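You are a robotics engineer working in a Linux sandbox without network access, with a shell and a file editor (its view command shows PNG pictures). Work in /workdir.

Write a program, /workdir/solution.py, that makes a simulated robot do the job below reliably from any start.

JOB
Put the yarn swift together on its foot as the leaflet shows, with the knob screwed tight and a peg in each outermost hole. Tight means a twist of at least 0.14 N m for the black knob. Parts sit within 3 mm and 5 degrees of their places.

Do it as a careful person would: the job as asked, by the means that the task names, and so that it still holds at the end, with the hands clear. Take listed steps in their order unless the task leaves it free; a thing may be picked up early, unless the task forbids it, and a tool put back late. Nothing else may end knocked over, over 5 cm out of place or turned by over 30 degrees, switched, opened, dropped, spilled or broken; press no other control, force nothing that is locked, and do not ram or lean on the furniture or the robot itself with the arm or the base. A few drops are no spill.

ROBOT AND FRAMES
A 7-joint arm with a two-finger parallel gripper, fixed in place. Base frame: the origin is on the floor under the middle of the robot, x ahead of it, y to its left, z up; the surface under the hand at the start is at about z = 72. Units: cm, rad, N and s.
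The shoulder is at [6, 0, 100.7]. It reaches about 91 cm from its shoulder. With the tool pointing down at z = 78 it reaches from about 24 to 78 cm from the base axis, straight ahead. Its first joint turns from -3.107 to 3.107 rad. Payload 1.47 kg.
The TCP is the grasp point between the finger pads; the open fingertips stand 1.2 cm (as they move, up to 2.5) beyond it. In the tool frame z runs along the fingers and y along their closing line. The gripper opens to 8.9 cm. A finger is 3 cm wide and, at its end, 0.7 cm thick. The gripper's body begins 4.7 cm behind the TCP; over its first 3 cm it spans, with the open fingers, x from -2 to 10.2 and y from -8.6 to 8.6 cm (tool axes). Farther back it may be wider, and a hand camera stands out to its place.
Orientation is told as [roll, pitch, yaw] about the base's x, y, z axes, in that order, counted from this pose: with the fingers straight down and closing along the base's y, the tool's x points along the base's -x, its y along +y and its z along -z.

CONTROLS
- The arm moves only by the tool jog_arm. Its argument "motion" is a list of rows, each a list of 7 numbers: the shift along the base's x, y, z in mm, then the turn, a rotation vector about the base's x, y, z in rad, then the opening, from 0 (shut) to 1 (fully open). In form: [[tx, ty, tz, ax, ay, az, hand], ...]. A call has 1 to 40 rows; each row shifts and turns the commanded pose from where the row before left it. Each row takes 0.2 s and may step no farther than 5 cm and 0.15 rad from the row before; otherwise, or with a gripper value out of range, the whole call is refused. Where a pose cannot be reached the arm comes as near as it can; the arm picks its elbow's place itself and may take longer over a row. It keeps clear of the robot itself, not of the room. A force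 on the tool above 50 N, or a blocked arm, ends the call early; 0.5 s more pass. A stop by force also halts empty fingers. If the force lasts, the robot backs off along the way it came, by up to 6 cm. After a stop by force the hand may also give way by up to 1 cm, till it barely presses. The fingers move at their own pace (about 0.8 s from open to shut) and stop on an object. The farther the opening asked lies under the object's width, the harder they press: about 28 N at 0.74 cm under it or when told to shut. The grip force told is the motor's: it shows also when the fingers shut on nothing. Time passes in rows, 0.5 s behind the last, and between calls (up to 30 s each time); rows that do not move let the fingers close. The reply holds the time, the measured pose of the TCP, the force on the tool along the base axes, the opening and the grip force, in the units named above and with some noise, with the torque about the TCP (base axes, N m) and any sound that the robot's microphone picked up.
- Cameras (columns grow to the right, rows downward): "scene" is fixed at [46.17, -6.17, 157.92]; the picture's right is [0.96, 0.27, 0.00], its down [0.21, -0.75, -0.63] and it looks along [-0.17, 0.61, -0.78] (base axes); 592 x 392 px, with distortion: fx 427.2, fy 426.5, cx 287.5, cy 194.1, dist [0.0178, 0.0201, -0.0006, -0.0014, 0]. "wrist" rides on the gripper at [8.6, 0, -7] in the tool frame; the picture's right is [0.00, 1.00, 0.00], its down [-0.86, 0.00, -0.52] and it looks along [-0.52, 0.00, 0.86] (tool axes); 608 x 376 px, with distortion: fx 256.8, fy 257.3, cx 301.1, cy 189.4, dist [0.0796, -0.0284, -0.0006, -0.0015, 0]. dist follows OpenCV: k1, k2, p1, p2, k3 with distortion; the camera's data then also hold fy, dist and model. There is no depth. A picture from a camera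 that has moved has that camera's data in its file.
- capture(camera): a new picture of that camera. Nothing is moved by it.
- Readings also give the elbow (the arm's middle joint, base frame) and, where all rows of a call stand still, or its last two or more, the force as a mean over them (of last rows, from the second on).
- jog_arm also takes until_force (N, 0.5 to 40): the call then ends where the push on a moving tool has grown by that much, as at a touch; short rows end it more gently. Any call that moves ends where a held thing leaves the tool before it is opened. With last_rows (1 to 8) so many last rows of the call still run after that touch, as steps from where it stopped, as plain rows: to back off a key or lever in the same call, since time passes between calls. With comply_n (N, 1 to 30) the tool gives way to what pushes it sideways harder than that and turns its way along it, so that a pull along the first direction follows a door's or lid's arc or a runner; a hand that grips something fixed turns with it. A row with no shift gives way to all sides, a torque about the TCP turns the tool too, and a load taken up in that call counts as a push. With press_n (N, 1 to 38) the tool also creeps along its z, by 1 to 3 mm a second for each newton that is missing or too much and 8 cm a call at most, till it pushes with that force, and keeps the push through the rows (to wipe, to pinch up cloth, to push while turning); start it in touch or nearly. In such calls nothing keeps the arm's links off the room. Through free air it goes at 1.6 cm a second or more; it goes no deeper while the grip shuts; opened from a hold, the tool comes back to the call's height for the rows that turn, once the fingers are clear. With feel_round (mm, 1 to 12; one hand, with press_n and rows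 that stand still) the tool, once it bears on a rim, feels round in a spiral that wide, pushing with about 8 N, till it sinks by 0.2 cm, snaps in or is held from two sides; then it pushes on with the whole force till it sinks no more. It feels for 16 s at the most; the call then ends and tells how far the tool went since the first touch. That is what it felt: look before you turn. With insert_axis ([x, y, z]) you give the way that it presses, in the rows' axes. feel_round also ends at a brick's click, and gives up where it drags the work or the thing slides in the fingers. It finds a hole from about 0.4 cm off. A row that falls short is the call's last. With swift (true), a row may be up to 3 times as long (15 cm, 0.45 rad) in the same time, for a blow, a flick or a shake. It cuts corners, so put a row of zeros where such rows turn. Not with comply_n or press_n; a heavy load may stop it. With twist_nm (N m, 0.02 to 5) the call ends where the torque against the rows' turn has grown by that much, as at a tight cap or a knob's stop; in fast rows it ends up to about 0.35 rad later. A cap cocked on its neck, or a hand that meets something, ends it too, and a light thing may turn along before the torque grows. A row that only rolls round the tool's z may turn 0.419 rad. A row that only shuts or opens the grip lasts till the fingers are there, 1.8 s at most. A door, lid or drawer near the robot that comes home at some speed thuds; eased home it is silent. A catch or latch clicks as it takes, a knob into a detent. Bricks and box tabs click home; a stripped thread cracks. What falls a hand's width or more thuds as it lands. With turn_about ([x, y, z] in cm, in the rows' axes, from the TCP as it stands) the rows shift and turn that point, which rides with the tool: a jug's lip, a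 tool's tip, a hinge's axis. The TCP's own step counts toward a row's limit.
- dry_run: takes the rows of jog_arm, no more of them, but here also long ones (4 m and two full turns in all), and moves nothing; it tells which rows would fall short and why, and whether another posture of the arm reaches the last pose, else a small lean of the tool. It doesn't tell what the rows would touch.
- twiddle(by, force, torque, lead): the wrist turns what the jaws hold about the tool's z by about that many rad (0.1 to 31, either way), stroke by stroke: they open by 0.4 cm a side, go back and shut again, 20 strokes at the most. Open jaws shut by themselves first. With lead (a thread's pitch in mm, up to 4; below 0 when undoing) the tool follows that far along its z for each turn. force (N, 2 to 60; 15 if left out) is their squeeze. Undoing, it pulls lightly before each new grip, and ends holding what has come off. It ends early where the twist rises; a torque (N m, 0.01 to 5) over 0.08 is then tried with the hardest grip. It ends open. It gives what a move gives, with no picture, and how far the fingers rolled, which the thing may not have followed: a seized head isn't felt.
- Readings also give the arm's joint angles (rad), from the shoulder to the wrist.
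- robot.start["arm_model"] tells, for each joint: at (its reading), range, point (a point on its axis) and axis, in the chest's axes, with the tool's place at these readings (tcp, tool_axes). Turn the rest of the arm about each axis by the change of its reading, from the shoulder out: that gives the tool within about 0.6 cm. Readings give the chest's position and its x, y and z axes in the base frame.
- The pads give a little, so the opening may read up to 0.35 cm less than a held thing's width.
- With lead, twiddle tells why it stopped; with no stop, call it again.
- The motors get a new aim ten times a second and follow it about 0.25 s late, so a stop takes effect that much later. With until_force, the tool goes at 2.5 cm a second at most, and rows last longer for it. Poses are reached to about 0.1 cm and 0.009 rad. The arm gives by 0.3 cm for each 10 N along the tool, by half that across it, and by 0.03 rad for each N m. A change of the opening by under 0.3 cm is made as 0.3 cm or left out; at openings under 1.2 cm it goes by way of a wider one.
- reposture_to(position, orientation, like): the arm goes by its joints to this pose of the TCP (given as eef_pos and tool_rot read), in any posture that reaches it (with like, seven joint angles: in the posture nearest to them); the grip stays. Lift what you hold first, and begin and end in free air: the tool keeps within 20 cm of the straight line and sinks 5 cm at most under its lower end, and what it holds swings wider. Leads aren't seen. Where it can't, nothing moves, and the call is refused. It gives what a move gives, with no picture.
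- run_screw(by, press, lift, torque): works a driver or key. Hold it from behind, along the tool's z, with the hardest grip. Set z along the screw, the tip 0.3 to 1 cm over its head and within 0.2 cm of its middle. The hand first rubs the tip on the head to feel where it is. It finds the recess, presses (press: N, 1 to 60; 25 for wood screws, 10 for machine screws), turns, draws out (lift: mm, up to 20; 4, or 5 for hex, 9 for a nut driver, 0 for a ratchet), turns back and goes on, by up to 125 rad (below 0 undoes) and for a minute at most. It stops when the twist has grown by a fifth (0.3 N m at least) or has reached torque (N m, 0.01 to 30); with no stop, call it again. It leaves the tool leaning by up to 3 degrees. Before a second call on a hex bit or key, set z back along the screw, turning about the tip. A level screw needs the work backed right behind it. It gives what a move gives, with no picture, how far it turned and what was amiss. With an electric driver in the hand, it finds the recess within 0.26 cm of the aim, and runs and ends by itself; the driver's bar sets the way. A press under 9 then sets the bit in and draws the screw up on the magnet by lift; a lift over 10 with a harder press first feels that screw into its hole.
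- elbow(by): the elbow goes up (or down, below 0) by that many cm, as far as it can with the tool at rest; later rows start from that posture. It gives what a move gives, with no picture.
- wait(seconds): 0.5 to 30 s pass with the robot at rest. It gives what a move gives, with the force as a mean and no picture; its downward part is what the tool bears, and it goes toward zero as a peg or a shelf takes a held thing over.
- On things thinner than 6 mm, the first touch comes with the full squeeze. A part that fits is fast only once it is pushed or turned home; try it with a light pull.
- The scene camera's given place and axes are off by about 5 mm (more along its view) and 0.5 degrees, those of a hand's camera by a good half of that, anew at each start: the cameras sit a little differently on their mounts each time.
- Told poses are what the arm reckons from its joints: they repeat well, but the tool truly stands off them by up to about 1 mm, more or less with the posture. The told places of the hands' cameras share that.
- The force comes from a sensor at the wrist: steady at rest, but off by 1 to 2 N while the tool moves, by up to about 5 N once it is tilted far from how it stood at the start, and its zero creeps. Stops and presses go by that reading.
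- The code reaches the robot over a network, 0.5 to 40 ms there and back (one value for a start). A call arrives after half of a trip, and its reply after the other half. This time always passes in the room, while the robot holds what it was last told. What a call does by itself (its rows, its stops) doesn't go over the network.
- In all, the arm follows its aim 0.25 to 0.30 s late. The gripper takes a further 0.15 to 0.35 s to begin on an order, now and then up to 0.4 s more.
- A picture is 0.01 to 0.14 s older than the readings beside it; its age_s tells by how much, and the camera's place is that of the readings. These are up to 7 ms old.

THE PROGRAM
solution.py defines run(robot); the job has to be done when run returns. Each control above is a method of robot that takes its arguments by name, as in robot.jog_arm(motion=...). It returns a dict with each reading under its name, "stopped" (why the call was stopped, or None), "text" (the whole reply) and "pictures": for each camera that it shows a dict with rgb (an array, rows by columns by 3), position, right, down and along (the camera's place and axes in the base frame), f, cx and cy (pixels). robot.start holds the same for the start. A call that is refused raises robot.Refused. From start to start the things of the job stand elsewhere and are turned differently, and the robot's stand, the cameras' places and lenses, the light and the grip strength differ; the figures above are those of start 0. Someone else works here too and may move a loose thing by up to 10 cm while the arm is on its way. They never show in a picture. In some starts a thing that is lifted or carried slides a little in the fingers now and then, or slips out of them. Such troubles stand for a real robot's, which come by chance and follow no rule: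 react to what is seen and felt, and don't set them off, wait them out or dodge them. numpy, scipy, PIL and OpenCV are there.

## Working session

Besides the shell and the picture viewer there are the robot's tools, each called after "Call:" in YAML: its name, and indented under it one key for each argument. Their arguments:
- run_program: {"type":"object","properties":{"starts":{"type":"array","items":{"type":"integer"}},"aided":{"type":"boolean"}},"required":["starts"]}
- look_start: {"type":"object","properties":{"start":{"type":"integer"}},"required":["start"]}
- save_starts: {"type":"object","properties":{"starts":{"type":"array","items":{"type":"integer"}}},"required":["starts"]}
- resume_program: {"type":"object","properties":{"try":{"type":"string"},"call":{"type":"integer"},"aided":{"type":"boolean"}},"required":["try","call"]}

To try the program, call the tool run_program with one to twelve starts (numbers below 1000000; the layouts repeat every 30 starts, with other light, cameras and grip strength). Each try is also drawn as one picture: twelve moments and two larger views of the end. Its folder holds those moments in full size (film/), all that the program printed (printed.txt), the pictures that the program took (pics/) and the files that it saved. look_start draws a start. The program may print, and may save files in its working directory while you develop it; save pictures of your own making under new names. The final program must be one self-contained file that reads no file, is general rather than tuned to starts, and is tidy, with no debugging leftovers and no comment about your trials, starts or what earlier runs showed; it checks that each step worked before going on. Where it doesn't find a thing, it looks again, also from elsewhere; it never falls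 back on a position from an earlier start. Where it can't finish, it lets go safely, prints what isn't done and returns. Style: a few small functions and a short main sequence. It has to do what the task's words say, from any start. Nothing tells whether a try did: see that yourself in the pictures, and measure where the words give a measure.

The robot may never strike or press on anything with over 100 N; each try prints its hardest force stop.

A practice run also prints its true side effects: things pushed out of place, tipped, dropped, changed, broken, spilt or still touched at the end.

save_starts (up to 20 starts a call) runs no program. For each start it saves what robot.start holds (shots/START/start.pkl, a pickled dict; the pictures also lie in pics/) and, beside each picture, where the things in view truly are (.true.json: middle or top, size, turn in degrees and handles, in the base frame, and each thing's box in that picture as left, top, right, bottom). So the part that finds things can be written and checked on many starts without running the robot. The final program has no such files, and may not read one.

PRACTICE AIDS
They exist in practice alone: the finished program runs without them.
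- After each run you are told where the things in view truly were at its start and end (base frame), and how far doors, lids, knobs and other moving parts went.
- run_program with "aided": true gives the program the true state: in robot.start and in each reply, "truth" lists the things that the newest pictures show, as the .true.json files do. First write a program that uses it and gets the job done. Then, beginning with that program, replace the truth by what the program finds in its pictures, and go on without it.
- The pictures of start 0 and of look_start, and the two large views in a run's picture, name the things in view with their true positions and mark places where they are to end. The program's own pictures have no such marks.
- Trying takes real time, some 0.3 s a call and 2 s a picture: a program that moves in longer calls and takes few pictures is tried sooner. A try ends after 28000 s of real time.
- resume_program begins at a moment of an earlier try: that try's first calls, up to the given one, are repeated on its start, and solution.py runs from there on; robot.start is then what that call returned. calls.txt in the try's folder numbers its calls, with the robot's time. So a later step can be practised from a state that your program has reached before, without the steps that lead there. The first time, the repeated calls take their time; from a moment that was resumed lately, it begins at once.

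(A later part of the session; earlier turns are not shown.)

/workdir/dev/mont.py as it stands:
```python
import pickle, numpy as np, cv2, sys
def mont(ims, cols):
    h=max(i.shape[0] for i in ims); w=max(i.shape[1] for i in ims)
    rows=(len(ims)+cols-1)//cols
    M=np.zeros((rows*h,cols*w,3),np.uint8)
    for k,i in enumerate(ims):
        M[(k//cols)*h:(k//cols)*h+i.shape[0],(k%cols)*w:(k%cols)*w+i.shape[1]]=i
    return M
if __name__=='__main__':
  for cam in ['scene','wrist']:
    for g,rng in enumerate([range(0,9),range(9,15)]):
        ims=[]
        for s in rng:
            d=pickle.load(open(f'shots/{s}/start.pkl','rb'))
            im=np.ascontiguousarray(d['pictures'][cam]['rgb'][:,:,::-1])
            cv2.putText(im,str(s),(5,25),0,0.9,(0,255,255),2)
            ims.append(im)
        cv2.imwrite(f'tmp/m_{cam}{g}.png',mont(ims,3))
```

```bash
cd /workdir && ls -la . src dev data && cat src/a_head.py
```

```text
.:
total 52
drwxr-xr-x 10 agent agent 4096 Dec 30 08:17 .
drwxr-xr-x 22 root  root  4096 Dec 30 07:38 ..
drwxr-xr-x  2 agent agent 4096 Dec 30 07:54 data
drwxr-xr-x  2 agent agent 4096 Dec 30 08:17 dev
drwxr-xr-x  2 agent agent 4096 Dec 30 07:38 pics
drwxr-xr-x 24 agent agent 4096 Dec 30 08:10 runs
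drwxr-xr-x 17 agent agent 4096 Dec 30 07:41 shots
-rw-r--r--  1 agent agent 5261 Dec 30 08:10 solution.py
drwxr-xr-x  2 agent agent 4096 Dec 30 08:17 src
drwxr-xr-x  3 agent agent 4096 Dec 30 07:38 start0
drwxr-xr-x  2 agent agent 4096 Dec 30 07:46 tmp

data:
total 128192
drwxr-xr-x  2 agent agent     4096 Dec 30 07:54 .
drwxr-xr-x 10 agent agent     4096 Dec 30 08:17 ..
-rw-r--r--  1 agent agent     2042 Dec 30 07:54 cal.pkl
-rw-r--r--  1 agent agent 13124226 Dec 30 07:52 e0.pkl
-rw-r--r--  1 agent agent 13123200 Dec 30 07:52 e1.pkl
-rw-r--r--  1 agent agent 13124093 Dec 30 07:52 e12.pkl
-rw-r--r--  1 agent agent 13123052 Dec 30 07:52 e13.pkl
-rw-r--r--  1 agent agent 13122454 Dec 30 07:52 e14.pkl
-rw-r--r--  1 agent agent 13122172 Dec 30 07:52 e3.pkl
-rw-r--r--  1 agent agent 13124639 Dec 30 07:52 e4.pkl
-rw-r--r--  1 agent agent 13124021 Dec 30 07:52 e5.pkl
-rw-r--r--  1 agent agent 13122454 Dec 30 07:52 e8.pkl
-rw-r--r--  1 agent agent 13122859 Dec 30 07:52 e9.pkl
-rw-r--r--  1 agent agent      602 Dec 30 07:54 foot.pkl

dev:
total 56
drwxr-xr-x  2 agent agent 4096 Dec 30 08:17 .
drwxr-xr-x 10 agent agent 4096 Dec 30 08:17 ..
-rw-r--r--  1 agent agent 3381 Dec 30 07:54 ba.py
-rw-r--r--  1 agent agent 1987 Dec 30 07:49 base.py
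-rw-r--r--  1 agent agent 1673 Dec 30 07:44 cam.py
-rw-r--r--  1 agent agent 2229 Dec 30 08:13 col.py
-rw-r--r--  1 agent agent 1407 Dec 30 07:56 exp.py
-rw-r--r--  1 agent agent  199 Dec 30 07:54 foot.py
-rw-r--r--  1 agent agent 2262 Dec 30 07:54 foot2.py
-rw-r--r--  1 agent agent  696 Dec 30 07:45 grid.py
-rw-r--r--  1 agent agent  596 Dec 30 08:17 lib.py
-rw-r--r--  1 agent agent  752 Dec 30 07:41 mont.py
-rw-r--r--  1 agent agent  366 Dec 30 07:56 show.py
-rw-r--r--  1 agent agent 2099 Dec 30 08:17 t1.py

src:
total 32
drwxr-xr-x  2 agent agent  4096 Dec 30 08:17 .
drwxr-xr-x 10 agent agent  4096 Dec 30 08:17 ..
-rw-r--r--  1 agent agent  4712 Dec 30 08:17 a_head.py
-rw-r--r--  1 agent agent 12201 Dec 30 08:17 b_view.py
-rw-r--r--  1 agent agent  3919 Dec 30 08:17 c_find.py
"""Put the yarn swift together: washer, dark arm, pale arm, knob, then four pegs.

The wrist camera is calibrated on the holes of the swift's arms. Every part is
found in its pictures, measured again in the fingers, set in place and checked.
Lengths are in cm, angles in rad.
"""
from dataclasses import dataclass, field
from functools import cached_property
from itertools import permutations, product

import cv2
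import numpy as np
from scipy.ndimage import gaussian_filter1d, maximum_filter
from scipy.optimize import least_squares
from scipy.spatial.transform import Rotation

UP = np.array([0.0, 0.0, 1.0])
TABLE = 72.0

# The kit. Heights of seats are those of a part's underside.
ARM_HALF, ARM_WIDTH, ARM_HEIGHT, NOTCH = 18.5, 2.6, 1.8, 0.9
HOLES = np.array([-16.2, -12.7, -9.2, 0.0, 9.2, 12.7, 16.2])
PEG_LENGTH, TENON, PEG_HEAD = 10.0, 1.5, 9.3
SPINDLE_TOP = TABLE + 8.7
CROSS_TOP = TABLE + 7.5
SEAT = {"washer": TABLE + 5.2, "dark": TABLE + 5.7, "pale": TABLE + 5.7,
        "knob": TABLE + 7.6, "peg": CROSS_TOP - TENON}
PEG_IN_BLOCK = TABLE + 0.5
WIDTH = {"washer": 3.4, "dark": ARM_WIDTH, "pale": ARM_WIDTH, "knob": 3.1, "peg": 1.7}
LEAFLET_HALF, LEAFLET_DEPTH, LEAFLET_HEIGHT = 21.0, 19.3, 26.5

# The robot.
SHOULDER = np.array([6.0, 0.0, 100.7])
FULL_OPENING = 8.88


class Trouble(Exception):
    """A step did not go as planned; the hand is safe to open or to lift."""


# ------------------------------------------------------------------ geometry

def heading(angle):
    return np.array([np.cos(angle), np.sin(angle), 0.0])


def bearing(vector):
    return np.arctan2(vector[1], vector[0])


def wrapped(angle, period=2 * np.pi):
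    return (angle + period / 2) % period - period / 2


def turn(vector):
    return Rotation.from_rotvec(vector).as_matrix()


def at_height(point, z):
    return np.array([point[0], point[1], z])


def apart(a, b):
    """Distance as seen from above."""
    return np.linalg.norm((np.asarray(a) - b)[..., :2], axis=-1)


@dataclass
class Pose:
    """A place and its axes. Parts have their origin in the middle of the underside."""
    at: np.ndarray
    axes: np.ndarray = field(default_factory=lambda: np.eye(3))

    def place(self, points):
        return self.at + np.asarray(points, float) @ self.axes.T

    def local(self, points):
        return (points - self.at) @ self.axes

    def __matmul__(self, other):
        return Pose(self.place(other.at), self.axes @ other.axes)

    def inverse(self):
        return Pose(-self.at @ self.axes, self.axes.T)

    def nudged(self, step):
        """Shifted and turned by six numbers along its own axes."""
        return self @ Pose(step[:3], turn(step[3:6]))

    def raised(self, height):
        return Pose(self.at + height * UP, self.axes)

    @property
    def angle(self):
        return bearing(self.axes[:, 0])

    @property
    def tilt(self):
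        return np.arccos(np.clip(self.axes[2, 2], -1, 1))


def flat(point, angle=0.0):
    return Pose(np.array(point, float), turn(angle * UP))


def turned(*profile):
    """Surface points of a convex turned piece, from (radius, height) pairs."""
    angles = np.linspace(0, 2 * np.pi, 48, endpoint=False)
    return np.array([[r * np.cos(a), r * np.sin(a), h] for r, h in profile for a in angles])


SHAPE = {
    "foot": [turned((6.0, 0.2), (6.22, 0.9), (6.1, 1.4))],
    "washer": [turned((1.7, 0.0), (1.7, 0.5))],
    "knob": [turned((1.53, 0.25), (1.53, 1.5), (1.3, 1.85))],
    "peg": [turned((0.88, 1.5), (0.82, 1.9), (0.68, 2.3)), turned((0.68, 2.0), (0.68, 9.0)),
            turned((0.68, 8.6), (0.88, PEG_HEAD), (0.5, PEG_LENGTH))],
}


def hole_points(kind):
    """Middles of the holes on an arm's upper side."""
    points = np.c_[HOLES, 0 * HOLES, np.full(len(HOLES), ARM_HEIGHT)]
    points[HOLES == 0, 2] -= NOTCH if kind == "dark" else 0
    return points


def fingertip(width):
    """How far the fingertips stand beyond the TCP at an opening."""
    return np.sqrt(5.5 ** 2 - (width / 2 - 0.9) ** 2) - 3.0


def finger_boxes(width):
    """The fingers as boxes in the tool frame, each a list of (low, high) for x, y and z."""
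    tip = fingertip(width)
    sections = [(0.7, 0.0, 1.9), (1.2, 1.9, 4.2), (2.0, 4.2, 5.6), (4.2, 5.6, 7.2)]
    return [[(-1.5, 1.5), (side * width / 2, side * (width / 2 + thick)), (tip - to, tip - start)]
            for side in (-1, 1) for thick, start, to in sections]


def leaflet_corners(leaflet):
    """The leaflet's pose lies on the middle of its lower edge, with x pointing behind it."""
    return leaflet.place([[depth, side * (LEAFLET_HALF + 0.5), z] for side in (-1, 1)
                          for depth, z in ((0, 0), (LEAFLET_DEPTH, LEAFLET_HEIGHT), (LEAFLET_DEPTH, 0))])
```

```bash
cd /workdir && cat src/b_view.py src/c_find.py
```

```text
# ------------------------------------------------------------------ pictures

def ramp(values, low, high):
    return np.clip((values - low) / (high - low), 0, 1)


class View:
    """One picture with its camera. Colours are logarithms, counted from the table's blue."""

    def __init__(self, picture, mount=np.zeros(6)):
        left, _, right = np.linalg.svd(np.c_[picture["right"], picture["down"], picture["along"]])
        self.told = Pose(np.array(picture["position"], float), left @ right)
        self.camera = self.told.nudged(mount)
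        self.focal = np.array([picture["f"], picture.get("fy", picture["f"])])
        self.middle = np.array([picture["cx"], picture["cy"]]) - 0.5
        self.lens = np.array(picture.get("dist", np.zeros(5)), float)
        self.rgb = cv2.GaussianBlur(np.asarray(picture["rgb"], np.float32), (0, 0), 0.6)
        self.seen = np.ones(self.rgb.shape[:2], np.float32)

    @cached_property
    def colour(self):
        red, green, blue = np.moveaxis(np.log(self.rgb + 8), 2, 0)
        warm, lit = red - blue, self.rgb[..., 1] > 45
        table = lit & (warm < np.percentile(warm[lit], 3) + 0.12)
        shades = {"red": red - green, "yellow": green - blue, "warm": warm, "light": green, "wood": red}
        return {name: shade - np.median(shade[table]) for name, shade in shades.items()}

    def shade(self, name):
        """A colour channel, or how much each pixel looks like a material (0 to 1)."""
        c = self.colour
        if name not in c:
            neutral = ramp(c["warm"], 0.08, 0.16) * ramp(c["warm"], 0.6, 0.45)
            c[name] = {
                "table": lambda: ramp(c["warm"], 0.2, 0.1),
                "white": lambda: neutral * ramp(c["light"], 0.05, 0.3),
                "black": lambda: neutral * ramp(c["light"], -0.1, -0.4),
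                "orange": lambda: ramp(c["red"], 0.42, 0.54),
                "gold": lambda: ramp(c["yellow"] - c["red"], 0.35, 0.6),
                "timber": lambda: ramp(c["warm"], 0.3, 0.55),
                "darkness": lambda: -c["light"],
            }[name]()
        return c[name]

    def project(self, points, camera=None):
        inside = (camera or self.camera).local(points)
        xy = inside[..., :2] / np.maximum(inside[..., 2:], 0.1)
        x, y = xy[..., :1], xy[..., 1:]
        k1, k2, p1, p2, k3 = self.lens
        r2 = np.minimum(x * x + y * y, 2.6)
        bent = xy * (1 + r2 * (k1 + r2 * (k2 + r2 * k3)) + 2 * np.clip(p1 * y + p2 * x, -0.1, 0.1))
        return (bent + r2 * [p2, p1]) * self.focal + self.middle

    def read(self, image, pixels):
        pixels = np.asarray(pixels, np.float32)
        flat_pixels = pixels.reshape(-1, pixels.shape[-2], 2)
        values = cv2.remap(image, flat_pixels[..., 0], flat_pixels[..., 1], cv2.INTER_LINEAR)
        return values.reshape(pixels.shape[:-1] + image.shape[2:])

    def sample(self, names, points):
        """The named shades at these points of the room (0 where hidden), then whether they are seen."""
        pixels = self.project(points)
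        seen = self.read(self.seen, pixels)
        return [self.read(self.shade(name), pixels) * seen for name in names] + [seen]

    def hide(self, corners):
        """Leave out what a convex body covers."""
        pairs = np.array(list(permutations(corners, 2)))
        points = np.vstack([pairs[:, 0] * t + pairs[:, 1] * (1 - t) for t in np.linspace(0.5, 1, 8)])
        points = points[self.camera.local(points)[:, 2] > 1.5]
        if len(points) > 2:
            hull = cv2.convexHull(self.project(points).astype(np.int32))
            cv2.fillConvexPoly(self.seen, hull, 0)
            cv2.polylines(self.seen, [hull], True, 0, 5)


def floor_grid(middle, half, step, z):
    ticks = np.arange(-half, half + step / 2, step)
    x, y = np.meshgrid(ticks + middle[0], ticks + middle[1])
    return np.dstack([x, y, np.full_like(x, z)])


def ring_mean(image, inner, outer, step):
    reach = int(outer / step)
    radius = step * np.hypot(*np.mgrid[-reach:reach + 1, -reach:reach + 1])
    kernel = ((radius >= inner) & (radius <= outer)).astype(np.float32)
    return cv2.filter2D(image, -1, kernel / kernel.sum())


def peaks(score, grid, least, spacing):
    """(score, point) of the local maxima, best first, no two of them closer than spacing."""
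    found = []
    rows, columns = np.nonzero((score > least) & (score == maximum_filter(score, 5)))
    for row, column in sorted(zip(rows, columns), key=lambda index: -score[index])[:400]:
        if all(apart(grid[row, column], point) > spacing for _, point in found):
            found.append((score[row, column], grid[row, column]))
    return found


def edge_offsets(profiles, ticks):
    """Where each profile falls most steeply, and how steeply."""
    slope = -gaussian_filter1d(profiles, 3, axis=-1, order=1, mode="nearest")
    steepest = slope.max(-1, keepdims=True)
    near = abs(np.arange(len(ticks)) - slope.argmax(-1)[..., None]) <= 8
    weight = np.clip(slope - 0.6 * steepest, 0, None) * near + 1e-12
    return (weight * ticks).sum(-1) / weight.sum(-1), steepest[..., 0] / (ticks[1] - ticks[0])


# ------------------------------------------------------------------ measuring

OUTLINE_SHADE = {"foot": ("warm", 0.08), "washer": ("yellow", 0.06),
                 "knob": ("darkness", 0.05), "peg": ("red", 0.025)}


def outline(view, kind, pose):
    """Points of a turned part, in its own frame, that form its outline, with the normals there."""
    hulls, points, normals = [], [], []
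    for piece in SHAPE[kind]:
        pixels = view.project(pose.place(piece)).astype(np.float32)
        order = cv2.convexHull(pixels, returnPoints=False)[:, 0]
        hulls.append((piece[order], pixels[order]))
    for corners, pixels in hulls:
        side = np.roll(pixels, -1, 0) - pixels
        length = np.linalg.norm(side, axis=1) + 1e-6
        ends = np.cumsum(length)
        marks = np.linspace(0, ends[-1], int(np.clip(ends[-1] / 2, 12, 200)), endpoint=False)
        k = np.searchsorted(ends, marks, "right")
        share = 1 - ((ends[k] - marks) / length[k])[:, None]
        free = [all(cv2.pointPolygonTest(other, tuple(pixel), True) < -0.5
                    for _, other in hulls if other is not pixels) for pixel in pixels[k] + share * side[k]]
        points.append((corners[k] + share * (np.roll(corners, -1, 0)[k] - corners[k]))[free])
        normals.append((side[k, ::-1] * [1, -1] / length[k, None])[free])
    return np.vstack(points), np.vstack(normals)


def outline_marks(view, kind, pose, reach):
    """Edges found within reach of a part's outline: (points, normals, pixels, how many were sought)."""
    points, normals = outline(view, kind, pose)
    pixels = view.project(pose.place(points))
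    span = max(2.5, reach * view.focal[0] / np.linalg.norm(pose.at - view.camera.at))
    inside = np.all((pixels > span) & (pixels < np.array(view.seen.shape[::-1]) - span - 1), axis=1)
    points, normals, pixels = points[inside], normals[inside], pixels[inside]
    if not len(points):
        return points, normals, pixels, 0
    name, least = OUTLINE_SHADE[kind]
    ticks = np.arange(-span, span, 0.25)
    profiles = view.read(view.shade(name), pixels[:, None] + ticks[:, None] * normals[:, None])
    offsets, steepness = edge_offsets(profiles, ticks)
    good = steepness > least
    return points[good], normals[good], (pixels + offsets[:, None] * normals)[good], len(points)


def centre_hole(view, point, axes=np.eye(3)):
    """The exact middle of the hole near a point, in the plane of axes; None if it is not round."""
    rim = np.array([heading(a) for a in np.linspace(0, 2 * np.pi, 32, endpoint=False)])
    ticks = np.arange(0.12, 0.8, 0.0125)
    design = np.c_[rim[:, :2], np.ones(len(rim))]
    for _ in range(3):
        pixels = view.project(point + (rim @ axes.T)[:, None] * ticks[:, None])
        if view.read(view.seen, pixels).min() < 0.5:
            return None
        radii, _ = edge_offsets(-view.read(view.rgb[..., 0].copy(), pixels), ticks)
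        good = np.ones(len(rim), bool)
        for limit in (0.1, 0.06, 0.06):
            circle = np.linalg.lstsq(design[good], radii[good], rcond=None)[0]
            good = abs(design @ circle - radii) < limit
        point = point + axes[:, :2] @ circle[:2]
    return point if good.mean() > 0.75 and 0.3 < circle[2] < 0.56 else None


def hole_scores(view, grid, step):
    """How much each point of a grid looks like a hole in wood, and how light the wood is."""
    wood, timber, seen = view.sample(["wood", "timber"], grid)
    around = ring_mean(wood, 0.65, 1.0, step)
    uneven = np.sqrt(np.abs(ring_mean(wood * wood, 0.65, 1.0, step) - around ** 2))
    score = around - ring_mean(wood, 0, 0.3, step) - uneven
    fits = (ring_mean(timber, 0.65, 1.0, step) > 0.4) & (ring_mean(seen, 0, 1.0, step) > 0.98)
    return score * fits, around


def hole_marks(view, kind, pose, reach):
    """Holes found within reach of those of an arm, in the form of outline_marks."""
    points, pixels, sought = [], [], 0
    patch = floor_grid((0, 0), reach + 1.0, 0.1, 0.0)
    for hole in hole_points(kind):
        sight = view.camera.at - pose.place(hole)
        if (sight @ pose.axes[:, 2] < 0.55 * np.linalg.norm(sight) or np.linalg.norm(sight) > 52
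                or view.sample([], pose.place([hole]))[0][0] < 1):
            continue
        sought += 1
        grid = pose.place(hole + patch)[10:-10, 10:-10]
        score = hole_scores(view, pose.place(hole + patch), 0.1)[0][10:-10, 10:-10]
        middle = centre_hole(view, grid.reshape(-1, 3)[score.argmax()], pose.axes) if score.max() > 0.1 else None
        if middle is not None:
            points += [hole, hole]
            pixels += [view.project(middle)] * 2
    normals = np.tile(np.eye(2), (len(points) // 2, 1))
    return np.reshape(points, (-1, 3)), normals, np.reshape(pixels, (-1, 2)), 2 * sought


def misfit(view, pose, marks, camera=None):
    points, normals, pixels, _ = marks
    return ((view.project(pose.place(points), camera) - pixels) * normals).sum(1)


def measure(kind, pose, views, slack, reach=0.8):
    """Fit a part to its edges or holes. slack gives how far each of its six freedoms may be off.

    Returns the pose and the share of the sought marks that agree with it.
    """
    is_arm = kind in ("dark", "pale")
    find, weight = (hole_marks, 3.0) if is_arm else (outline_marks, 0.7)
    scale = np.r_[slack, 0.0 if is_arm else 0.7]
    guess = np.zeros(7)
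    for search in (reach, reach / 2, 0.15) if is_arm else (reach, reach, reach / 2, 0.15, 0.12):
        marks = [find(view, kind, pose.nudged(guess * scale), search) for view in views]
        if sum(len(m[0]) for m in marks) < 2:
            return pose, 0.0

        def errors(x):
            moved = pose.nudged(x * scale)
            return np.concatenate([misfit(v, moved, m) + x[6] * scale[6] for v, m in zip(views, marks)])

        soft = 0.4 + 6 * (search - 0.12)
        guess = least_squares(lambda x: np.r_[weight * soft * np.arctan(errors(x) / soft), x], guess).x
    return pose.nudged(guess * scale), np.sum(abs(errors(guess)) < 1.0) / sum(m[3] for m in marks)


def calibrate(views, arms):
    """The camera's error on its mount, from the arms' holes seen from several sides; and the misfit."""
    slide = np.array([1, 1, 0, 0, 0, 1.0])
    guess = np.zeros(6 + 6 * len(arms))

    def placed(x):
        return {kind: pose.nudged(step * slide) for (kind, pose), step in zip(arms.items(), x[6:].reshape(-1, 6))}

    for reach in (1.4, 0.4):
        marks = [(view, kind, hole_marks(view, kind, pose, reach))
                 for view in views for kind, pose in placed(guess).items()]

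        def errors(x):
            poses = placed(x)
            return np.concatenate([misfit(v, poses[k], m, v.told.nudged(x[:6])) for v, k, m in marks])

        guess = least_squares(lambda x: np.r_[errors(x), 0.3 * x[:3], 15 * x[3:6], 0.01 * x[6:]],
                              guess, loss="soft_l1", f_scale=0.3).x
        for view in views:
            view.camera = view.told.nudged(guess[:6])
    left = abs(errors(guess))
    return guess[:6], np.percentile(left, 85) if len(left) > 60 else np.inf


# ------------------------------------------------------------------ finding

def find_foot(view):
    """The orange disc on the blue table, or None."""
    step = 0.5
    grid = floor_grid((10, 0), 85, step, TABLE + 1.2)
    warm, table, _ = view.sample(["warm", "table"], grid)
    warm = np.minimum(warm, 1.0)
    score = ring_mean(warm, 0, 5.5, step) - ring_mean(warm, 7, 9, step)
    found = peaks(score * (ring_mean(table, 7, 11, step) > 0.25), grid, 0.5, 10)
    return flat(at_height(found[0][1], TABLE)) if found else None


def find_leaflet(views, foot):
    """The leaflet's lower edge: a white border of known length that faces the foot. Or None."""
    step, best, found = 0.4, 0.4, None
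    across, deep = np.meshgrid(np.arange(-45, 45, step), np.arange(7, 40, step))
    points = np.dstack([deep, across, 0 * deep])
    for angle in bearing(foot.at - SHOULDER) + np.radians(np.arange(-60, 61, 1.5)):
        frame = flat(foot.at, angle)
        white, seen = np.sum([v.sample(["white"], frame.place(points)) for v in views], axis=0)
        white = cv2.blur(white / np.maximum(seen, 1), (int(2 * LEAFLET_HALF / step), 2))
        score = white[3:] - white[:-3]
        if score.max() > best:
            best = score.max()
            found = flat(frame.place(points[1:-2].reshape(-1, 3)[score.argmax()]), angle)
    return found


def find_arm(kind, views, foot, z=TABLE):
    """The arm with its underside at height z, by the pattern of its holes. Or None."""
    grid = floor_grid(foot.at, 55, 0.12, z + ARM_HEIGHT)
    bar = np.array([[x, y, ARM_HEIGHT] for x in np.arange(-18, 18.1, 1.0) for y in (-0.8, 0.8)])
    guesses = []
    for view in views:
        score, wood = hole_scores(view, grid, 0.12)
        right_tone = (wood > 0.42) if kind == "pale" else (wood < 0.42)
        holes = np.array([point for _, point in peaks(score * right_tone, grid, 0.2, 1.5)[:40]])
        for first, second in permutations(holes, 2):
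            for inner, outer in ((4, 5), (5, 6), (4, 6)):
                if abs(apart(first, second) - HOLES[outer] + HOLES[inner]) < 0.4:
                    angle = bearing(second - first)
                    pose = flat(at_height(first - HOLES[inner] * heading(angle), z), angle)
                    hits = np.sum(apart(pose.place(hole_points(kind))[:, None], holes).min(1) < 0.6)
                    timber, seen = np.sum([v.sample(["timber"], pose.place(bar)) for v in views], axis=0)
                    guesses.append((hits + 12 * timber.sum() / max(seen.sum(), 1), pose))
    score, pose = max(guesses, key=lambda guess: guess[0], default=(0, None))
    return pose if score > 11.5 else None


def find_discs(kind, views, foot):
    """Places where the washer or the knob seems to lie, the likeliest first."""
    step, name, z = 0.25, {"washer": "gold", "knob": "black"}[kind], {"washer": 1.0, "knob": 1.3}[kind]
    grid = floor_grid(foot.at, 50, step, TABLE + z)
    scores = []
    for view in views:
        shade, table, _ = view.sample([name, "table"], grid)
        score = ring_mean(shade, 0, 1.4, step) - ring_mean(shade, 2.4, 3.2, step)
        scores.append(score * (ring_mean(table, 0, 8, step) > 0.15))
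    score = 0.7 * np.max(scores, axis=0) + 0.3 * np.mean(scores, axis=0)
    return [flat(at_height(point, TABLE + 0.4)) for _, point in peaks(score, grid, 0.3, 3)]


def find_standing_pegs(views, foot):
    """Pegs in their block: places whose whole upright line looks orange from every side."""
    heights = PEG_IN_BLOCK + np.linspace(2.3, 9.7, 7)
    grid = floor_grid(foot.at, 36, 0.2, PEG_IN_BLOCK)
    orange, seen = np.sum([view.sample(["orange"], grid + (z - PEG_IN_BLOCK) * UP)
                           for view in views for z in heights], axis=0)
    score = cv2.GaussianBlur(orange / np.maximum(seen, 2 * len(heights)), (0, 0), 1.5)
    return [flat(point) for _, point in peaks(score * (apart(grid, foot.at) > 8), grid, 0.6, 2.8)]
```

```bash
cd /workdir && cat dev/base.py dev/exp.py dev/lib.py dev/t1.py; cat solution.py | tail -120
```

```text
import numpy as np, cv2, pickle
from scipy.spatial.transform import Rotation as Rot
R0 = np.diag([-1.0, 1.0, -1.0])
SH=np.array([6,0,100.7])
def tool_R(rpy):
    return Rot.from_euler('xyz', rpy).as_matrix() @ R0
def ori(yaw, lean=0): return tool_R([0,lean,yaw])
def az(p): return np.arctan2(p[1],p[0]-6)
def reach(p,R):
    z=R[:,2]; d=np.array(p)-24.7*z-SH; h=d@z
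    return np.hypot(h,np.linalg.norm(d-h*z)-7.6)
def wrap(yaw,p):
    c=az(p)-np.pi
    return c+(yaw-c+np.pi)%(2*np.pi)-np.pi
class Arm:
    def __init__(s, robot):
        s.r = robot; s.last = robot.start; s.grip = min(1.0, robot.start['gripper_width']/8.88)
    @property
    def p(s): return np.array(s.last['eef_pos'], float)
    @property
    def R(s): return tool_R(s.last['tool_rot'])
    def jog(s, rows, **k):
        s.last = s.r.jog_arm(motion=[[float(v) for v in r] for r in rows], **k)
        return s.last
    def shift(s,d,n=1,still=0,**k):
        return s.jog([[*(np.array(d,float)*10/n),0,0,0,s.grip]]*n+[[0]*6+[s.grip]]*still,**k)
    def width(s,w,n=2):
        s.grip=w/8.88
        return s.jog([[0]*6+[s.grip]]*n)
    def move(s, p, yaw, lean=0, width=None, step=4.0, turn=0.13, still=2, **k):
        if width is not None: s.grip = width/8.88
        p=np.array(p,float); p0=s.p; r,l0,y0=s.last['tool_rot']; y0=wrap(y0,p0); yaw=wrap(yaw,p)
        n = int(max(1, np.ceil(np.linalg.norm(p-p0)/step), np.ceil(np.hypot(yaw-y0,lean-l0)/turn)))
        rows=[];Rp=s.R
        for i in range(1,n+1):
            t=i/n; Rn=tool_R([r*(1-t),l0+(lean-l0)*t,y0+(yaw-y0)*t])
            rows.append([*((p-p0)*10/n),*Rot.from_matrix(Rn@Rp.T).as_rotvec(),s.grip]); Rp=Rn
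        rows+=[[0]*6+[s.grip]]*still
        for i in range(0, len(rows), 40):
            r = s.jog(rows[i:i+40], **k)
            if r['stopped']: break
        return r
def brief(r):
    return ' '.join(f"{k}={r.get(k)}" for k in ['clock','eef_pos','tool_rot','contact_force','wrist_torque','gripper_width','finger_force','stopped'])
def u(y): return np.array([np.cos(y),np.sin(y),0])
Z=np.array([0,0,1.0])
class X(Arm):
    def __init__(s,r):
        Arm.__init__(s,r); s.P=[]; s.T={}; s.note(r.start)
    def note(s,r):
        seen={}
        for t in r.get('truth',[]): seen.setdefault(t['name'],[]).append(t)
        s.T.update(seen)
    def snap(s,name,show=None):
        r=s.r.capture(camera='wrist'); s.P.append((name,r,s.last)); s.note(r); pickle.dump(s.P,open('expl.pkl','wb'))
        if show: print('   truth',[(t['centre'],t['yaw'],t['tilt'],t['foot_top_z']) for t in r['truth'] if show in t['name']])
    def say(s,n):
        r=s.last; known=('clock','eef_pos','tool_rot','contact_force','wrist_torque','gripper_width','finger_force','joint','elbow','chest','stopped','mean')
        print(n,r['clock'],r['eef_pos'],r['tool_rot'],'F',r['contact_force'],'T',r['wrist_torque'],'w',r['gripper_width'],r['finger_force'],(r['stopped'] or '')[:200].replace("; the commanded pose now lies on the row's line, as far along as the tool got",''),[l for l in r['text'].split('\n') if not l.startswith(known)] or '')
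    def go(s,p,yaw,lean=0,zs=88,width=None):
        if s.p[2]<zs-1: s.move([s.p[0],s.p[1],zs],s.last['tool_rot'][2],s.last['tool_rot'][1],still=0)
        s.move([p[0],p[1],max(zs,p[2])],yaw,lean,width=width)
        s.move(p,yaw,lean)
    def fine(s,p,yaw,lean=0):
        for i in range(2): s.move(p,yaw,lean,still=3)
import glob, pickle, time, sys
exec(''.join(open(f).read() for f in sorted(glob.glob('/workdir/src/*.py'))))
sys.path.insert(0,'/workdir/dev')
from mont import mont
np.set_printoptions(suppress=True,linewidth=220,precision=2)
def tool_of(l): return Pose(np.array(l['eef_pos']),Rotation.from_euler('xyz',l['tool_rot']).as_matrix()@np.diag([-1.,1,-1]))
def mkview(r,l,mount=np.zeros(6),leaf=None):
    v=View(r['pictures']['wrist'],mount)
    for b in finger_boxes(l['gripper_width']): v.hide(tool_of(l).place(list(product(*b))))
    if leaf is not None: v.hide(leaflet_corners(leaf))
    return v
from lib import *
for s in range(15):
    d=pickle.load(open(f'shots/{s}/start.pkl','rb')); f=[find_foot(View(p)) for p in d['pictures'].values()]; print(s,[None if x is None else x.at[:2].tolist() for x in f],end='; ')
print()
Fs=pickle.load(open('data/foot.pkl','rb'))
for s in [0,1,3,4,5,8,9,12,13,14]:
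    t0=time.time()
    P,T=pickle.load(open(f'data/e{s}.pkl','rb')); g=lambda n:list(T[n].values())[-1]; D={n:(r,l) for n,r,l in P}
    sv=['survey0','survey1','survey2']
    V=[mkview(*D[n]) for n in sv]; foot=find_foot(V[0]); leaf=find_leaflet(V,foot)
    t=g('leaflet'); tl=flat(t['centre'],np.radians(t['yaw']+90)); 
    V=[mkview(*D[n],leaf=leaf) for n in sv+['dark swift arm2','dark swift arm3','dark swift arm0']]
    arms={k:find_arm(k,V[:3],foot) for k in('dark','pale')}
    mount,q=calibrate(V,arms)
    print(s,'leaf',tl.local(leaf.at)[:2],round(np.degrees(leaf.angle-tl.angle),1),'mount',mount[:3],np.degrees(mount[3:]),round(q,2),'t',round(time.time()-t0,1))
    W=lambda *n:[mkview(*D[k],mount,leaf) for k in n]
    V=W(*sv); o=[]
    f,q=measure('foot',foot,V,[1,1,0,0,0,0],1.2); o+=['foot',f.at[:2]-Fs[s],round(q,2)]
    f,q=measure('foot',f,W('foot0','foot1','foot2'),[1,1,0,0,0,0],.5); o+=[f.at[:2]-Fs[s],round(q,2)]
    for k in arms:
        t=g(k+' swift arm'); p,q=measure(k,arms[k],W(k+' swift arm0',k+' swift arm1'),[1,1,0,0,0,.05]); o+=[k,p.at[:2]-t['centre'][:2],round(np.degrees(wrapped(p.angle-np.radians(t['yaw']+90),np.pi)),1),round(q,2)]
    print('    ',*o); o=[]
    for k,n in(('washer','brass washer'),('knob','black knob')):
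        c=find_discs(k,V,foot); t=g(n); tr=np.r_[t['centre'][:2],t['foot_top_z'][0]]
        p,q=measure(k,c[0],V,[1,1,1,0,0,0],1.0); p2,q2=measure(k,p,W(k)+V[:1],[1,1,1,0,0,0],.5); o+=[k,len(c),p.at-tr,round(q,2),p2.at-tr,round(q2,2)]
    print('    ',*o); o=[]
    tp=np.array([t['centre'] for t in T['swift peg'].values()])
    for p in find_standing_pegs(V,foot):
        p2,q=measure('peg',p,W('pegs0'),[.3,.3,0,0,0,0],.4); tr=tp[apart(tp,p.at).argmin()]; o+=[(p.at-tr)[:2],(p2.at-tr)[:2],round(q,2),'|']
    print('    ',*o)
import numpy as np, cv2, pickle
from scipy.spatial.transform import Rotation as Rot
R0 = np.diag([-1.0, 1.0, -1.0])
SH=np.array([6,0,100.7])
def tool_R(rpy):
    return Rot.from_euler('xyz', rpy).as_matrix() @ R0
def ori(yaw, lean=0): return tool_R([0,lean,yaw])
def az(p): return np.arctan2(p[1],p[0]-6)
def reach(p,R):
    z=R[:,2]; d=np.array(p)-24.7*z-SH; h=d@z
    return np.hypot(h,np.linalg.norm(d-h*z)-7.6)
def wrap(yaw,p):
    c=az(p)-np.pi
    return c+(yaw-c+np.pi)%(2*np.pi)-np.pi
class Arm:
    def __init__(s, robot):
        s.r = robot; s.last = robot.start; s.grip = min(1.0, robot.start['gripper_width']/8.88)
    @property
    def p(s): return np.array(s.last['eef_pos'], float)
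    @property
    def R(s): return tool_R(s.last['tool_rot'])
    def jog(s, rows, **k):
        s.last = s.r.jog_arm(motion=[[float(v) for v in r] for r in rows], **k)
        return s.last
    def shift(s,d,n=1,still=0,**k):
        return s.jog([[*(np.array(d,float)*10/n),0,0,0,s.grip]]*n+[[0]*6+[s.grip]]*still,**k)
    def width(s,w,n=2):
        s.grip=w/8.88
        return s.jog([[0]*6+[s.grip]]*n)
    def move(s, p, yaw, lean=0, width=None, step=4.0, turn=0.13, still=2, **k):
        if width is not None: s.grip = width/8.88
        p=np.array(p,float); p0=s.p; r,l0,y0=s.last['tool_rot']; y0=wrap(y0,p0); yaw=wrap(yaw,p)
        n = int(max(1, np.ceil(np.linalg.norm(p-p0)/step), np.ceil(np.hypot(yaw-y0,lean-l0)/turn)))
        rows=[];Rp=s.R
        for i in range(1,n+1):
            t=i/n; Rn=tool_R([r*(1-t),l0+(lean-l0)*t,y0+(yaw-y0)*t])
            rows.append([*((p-p0)*10/n),*Rot.from_matrix(Rn@Rp.T).as_rotvec(),s.grip]); Rp=Rn
        rows+=[[0]*6+[s.grip]]*still
        for i in range(0, len(rows), 40):
            r = s.jog(rows[i:i+40], **k)
            if r['stopped']: break
        return r
def brief(r):
    return ' '.join(f"{k}={r.get(k)}" for k in ['clock','eef_pos','tool_rot','contact_force','wrist_torque','gripper_width','finger_force','stopped'])
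import numpy as np, cv2
class View:
    def __init__(s, pic):
        s.rgb = pic['rgb']; s.c = np.array(pic['position'], float)
        A = np.array([pic['right'], pic['down'], pic['along']], float)
        U,_,V = np.linalg.svd(A); s.A = U@V
        s.K = np.array([[pic['f'],0,pic['cx']],[0,pic.get('fy',pic['f']),pic['cy']],[0,0,1.]])
        s.d = np.array(pic.get('dist',[0]*5), float)
    def project(s, P):
        q = (np.asarray(P,float)-s.c) @ s.A.T
        z = np.maximum(q[...,2],1e-3); x=q[...,0]/z; y=q[...,1]/z
        r2=np.minimum(x*x+y*y,2.6); k1,k2,p1,p2,k3=s.d
        g=1+r2*(k1+r2*(k2+r2*k3))
        xd=x*g+2*p1*x*y+p2*(r2+2*x*x); yd=y*g+p1*(r2+2*y*y)+2*p2*x*y
        return np.stack([xd*s.K[0,0]+s.K[0,2], yd*s.K[1,1]+s.K[1,2]],-1)
    def ray(s, uv):
        uv=np.asarray(uv,float)
        n=cv2.undistortPointsIter(uv.reshape(-1,1,2),s.K,s.d,None,None,(3,30,1e-9)).reshape(-1,2)
        d=np.c_[n,np.ones(len(n))]@s.A
        return (d/np.linalg.norm(d,axis=1,keepdims=True)).reshape(uv.shape[:-1]+(3,))
    def at_z(s, uv, z):
        d=s.ray(uv); return s.c+d*((z-s.c[2])/d[...,2])[...,None]
    def sample(s,P):
        uv=s.project(P).astype(np.float32)
        return cv2.remap(s.rgb,uv[...,0],uv[...,1],cv2.INTER_CUBIC)
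    def plane(s,o,ex,ey,w,h,res):
        a=np.arange(-w/2,w/2+1e-6,res); b=np.arange(h/2,-h/2-1e-6,-res)
        P=np.asarray(o,float)+a[None,:,None]*np.asarray(ex,float)+b[:,None,None]*np.asarray(ey,float)
        return s.sample(P)
def tri(views,uvs):
    A=np.zeros((3,3));b=np.zeros(3)
    for v,uv in zip(views,uvs):
        d=v.ray(uv); M=np.eye(3)-np.outer(d,d); A+=M; b+=M@v.c
    return np.linalg.solve(A,b)
def u(y): return np.array([np.cos(y),np.sin(y),0])
Z=np.array([0,0,1.0])
class X(Arm):
    def __init__(s,r):
        Arm.__init__(s,r); s.P=[]; s.T={}; s.note(r.start)
    def note(s,r):
        seen={}
        for t in r.get('truth',[]): seen.setdefault(t['name'],[]).append(t)
        s.T.update(seen)
    def snap(s,name,show=None):
        r=s.r.capture(camera='wrist'); s.P.append((name,r,s.last)); s.note(r); pickle.dump(s.P,open('expl.pkl','wb'))
        if show: print('   truth',[(t['centre'],t['yaw'],t['tilt'],t['foot_top_z']) for t in r['truth'] if show in t['name']])
    def say(s,n):
        r=s.last; known=('clock','eef_pos','tool_rot','contact_force','wrist_torque','gripper_width','finger_force','joint','elbow','chest','stopped','mean')
        print(n,r['clock'],r['eef_pos'],r['tool_rot'],'F',r['contact_force'],'T',r['wrist_torque'],'w',r['gripper_width'],r['finger_force'],(r['stopped'] or '')[:200].replace("; the commanded pose now lies on the row's line, as far along as the tool got",''),[l for l in r['text'].split('\n') if not l.startswith(known)] or '')
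    def go(s,p,yaw,lean=0,zs=88,width=None):
        if s.p[2]<zs-1: s.move([s.p[0],s.p[1],zs],s.last['tool_rot'][2],s.last['tool_rot'][1],still=0)
        s.move([p[0],p[1],max(zs,p[2])],yaw,lean,width=width)
        s.move(p,yaw,lean)
    def fine(s,p,yaw,lean=0):
        for i in range(2): s.move(p,yaw,lean,still=3)
def run(robot):
    a=X(robot); a.shift([0,0,0])
    P=np.array([21.3,26.8,0])
    for k,y in enumerate([-1.0,-2.3,-3.6]):
        a.go(P+5*u(y)+84*Z,y,0,zs=92,width=8.8); a.snap(f'a{k}','peg')
```

View /workdir/start0/pics/000_scene.png

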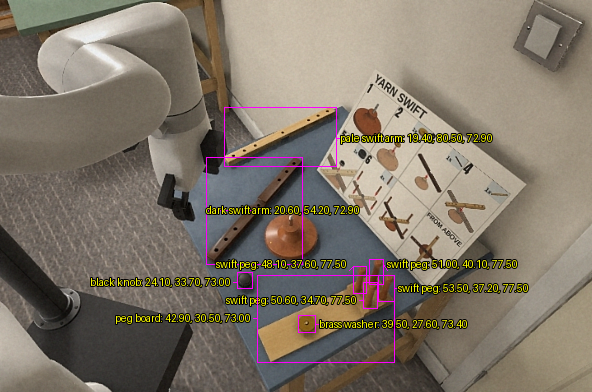

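```bash
cd /workdir && cat dev/mont.py dev/show.py; ls runs; ls runs/013_start9; cat shots/0/pics/*scene*.true.json | head -c 3500; nproc; free -g
```

```text
import pickle, numpy as np, cv2, sys
def mont(ims, cols):
    h=max(i.shape[0] for i in ims); w=max(i.shape[1] for i in ims)
    rows=(len(ims)+cols-1)//cols
    M=np.zeros((rows*h,cols*w,3),np.uint8)
    for k,i in enumerate(ims):
        M[(k//cols)*h:(k//cols)*h+i.shape[0],(k%cols)*w:(k%cols)*w+i.shape[1]]=i
    return M
if __name__=='__main__':
  for cam in ['scene','wrist']:
    for g,rng in enumerate([range(0,9),range(9,15)]):
        ims=[]
        for s in rng:
            d=pickle.load(open(f'shots/{s}/start.pkl','rb'))
            im=np.ascontiguousarray(d['pictures'][cam]['rgb'][:,:,::-1])
            cv2.putText(im,str(s),(5,25),0,0.9,(0,255,255),2)
            ims.append(im)
        cv2.imwrite(f'tmp/m_{cam}{g}.png',mont(ims,3))
import sys; sys.path.insert(0,'dev')
from mont import *
P=pickle.load(open(sys.argv[1]+'/expl.pkl','rb')); names=sys.argv[2:]
ims=[]
for n,r,_ in P:
    if names and n not in names: continue
    im=np.ascontiguousarray(r['pictures']['wrist']['rgb'][::-1,::-1,::-1]); cv2.putText(im,n,(5,366),0,0.6,(0,255,255),1); ims.append(im)
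cv2.imwrite('tmp/a.png',mont(ims,3))
002_start1
003_start6
004_start6
005_start6
006_start0
006_start14
006_start3
007_start1
007_start12
007_start13
007_start4
007_start5
007_start8
007_start9
008_start9
009_start9
010_start9
011_start9
012_start9
013_start9
014_start9
015_start9
calls.txt
expl.pkl
film
film.png
pics
printed.txt
solution.py
{"time_s": 0.0, "things": [{"name": "brass washer", "centre": [39.5, 27.6, 73.4], "size": [3.4, 3.4, 0.5], "yaw": -49.0, "tilt": 0, "foot_top_z": [73.2, 73.7], "box": [298, 315, 315, 332]}, {"name": "dark swift arm", "centre": [20.6, 54.2, 72.9], "size": [2.6, 37.0, 1.8], "yaw": -18.0, "tilt": 0, "foot_top_z": [72.0, 73.8], "box": [206, 157, 302, 264]}, {"name": "pale swift arm", "centre": [19.4, 80.5, 72.9], "size": [2.6, 37.0, 1.8], "yaw": -40.0, "tilt": 0, "foot_top_z": [72.0, 73.8], "box": [224, 107, 336, 166]}, {"name": "swift peg", "centre": [53.5, 37.2, 77.5], "size": [1.8, 1.8, 10.0], "yaw": -49.0, "tilt": 0, "foot_top_z": [72.5, 82.5], "box": [378, 275, 394, 301]}, {"name": "swift peg", "centre": [51.0, 40.1, 77.5], "size": [1.8, 1.8, 10.0], "yaw": -49.0, "tilt": 0, "foot_top_z": [72.5, 82.5], "box": [369, 259, 383, 284]}, {"name": "swift peg", "centre": [50.6, 34.7, 77.5], "size": [1.8, 1.8, 10.0], "yaw": -49.0, "tilt": 0, "foot_top_z": [72.5, 82.5], "box": [363, 282, 377, 308]}, {"name": "swift peg", "centre": [48.1, 37.6, 77.5], "size": [1.8, 1.8, 10.0], "yaw": -49.0, "tilt": 0, "foot_top_z": [72.5, 82.5], "box": [353, 266, 366, 293]}, {"name": "black knob", "centre": [24.1, 33.7, 73.0], "size": [3.1, 3.1, 2.0], "yaw": 82.0, "tilt": 0, "foot_top_z": [72.0, 74.0], "box": [237, 272, 252, 288]}, {"name": "peg board", "centre": [42.9, 30.5, 73.0], "size": [7.0, 28.0, 2.0], "yaw": -49.0, "tilt": 0, "foot_top_z": [72.0, 74.0],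 "box": [257, 275, 394, 362]}]}2
               total        used        free      shared  buff/cache   available
Mem:               3           0           3           0           0           3
Swap:              0           0           0
```

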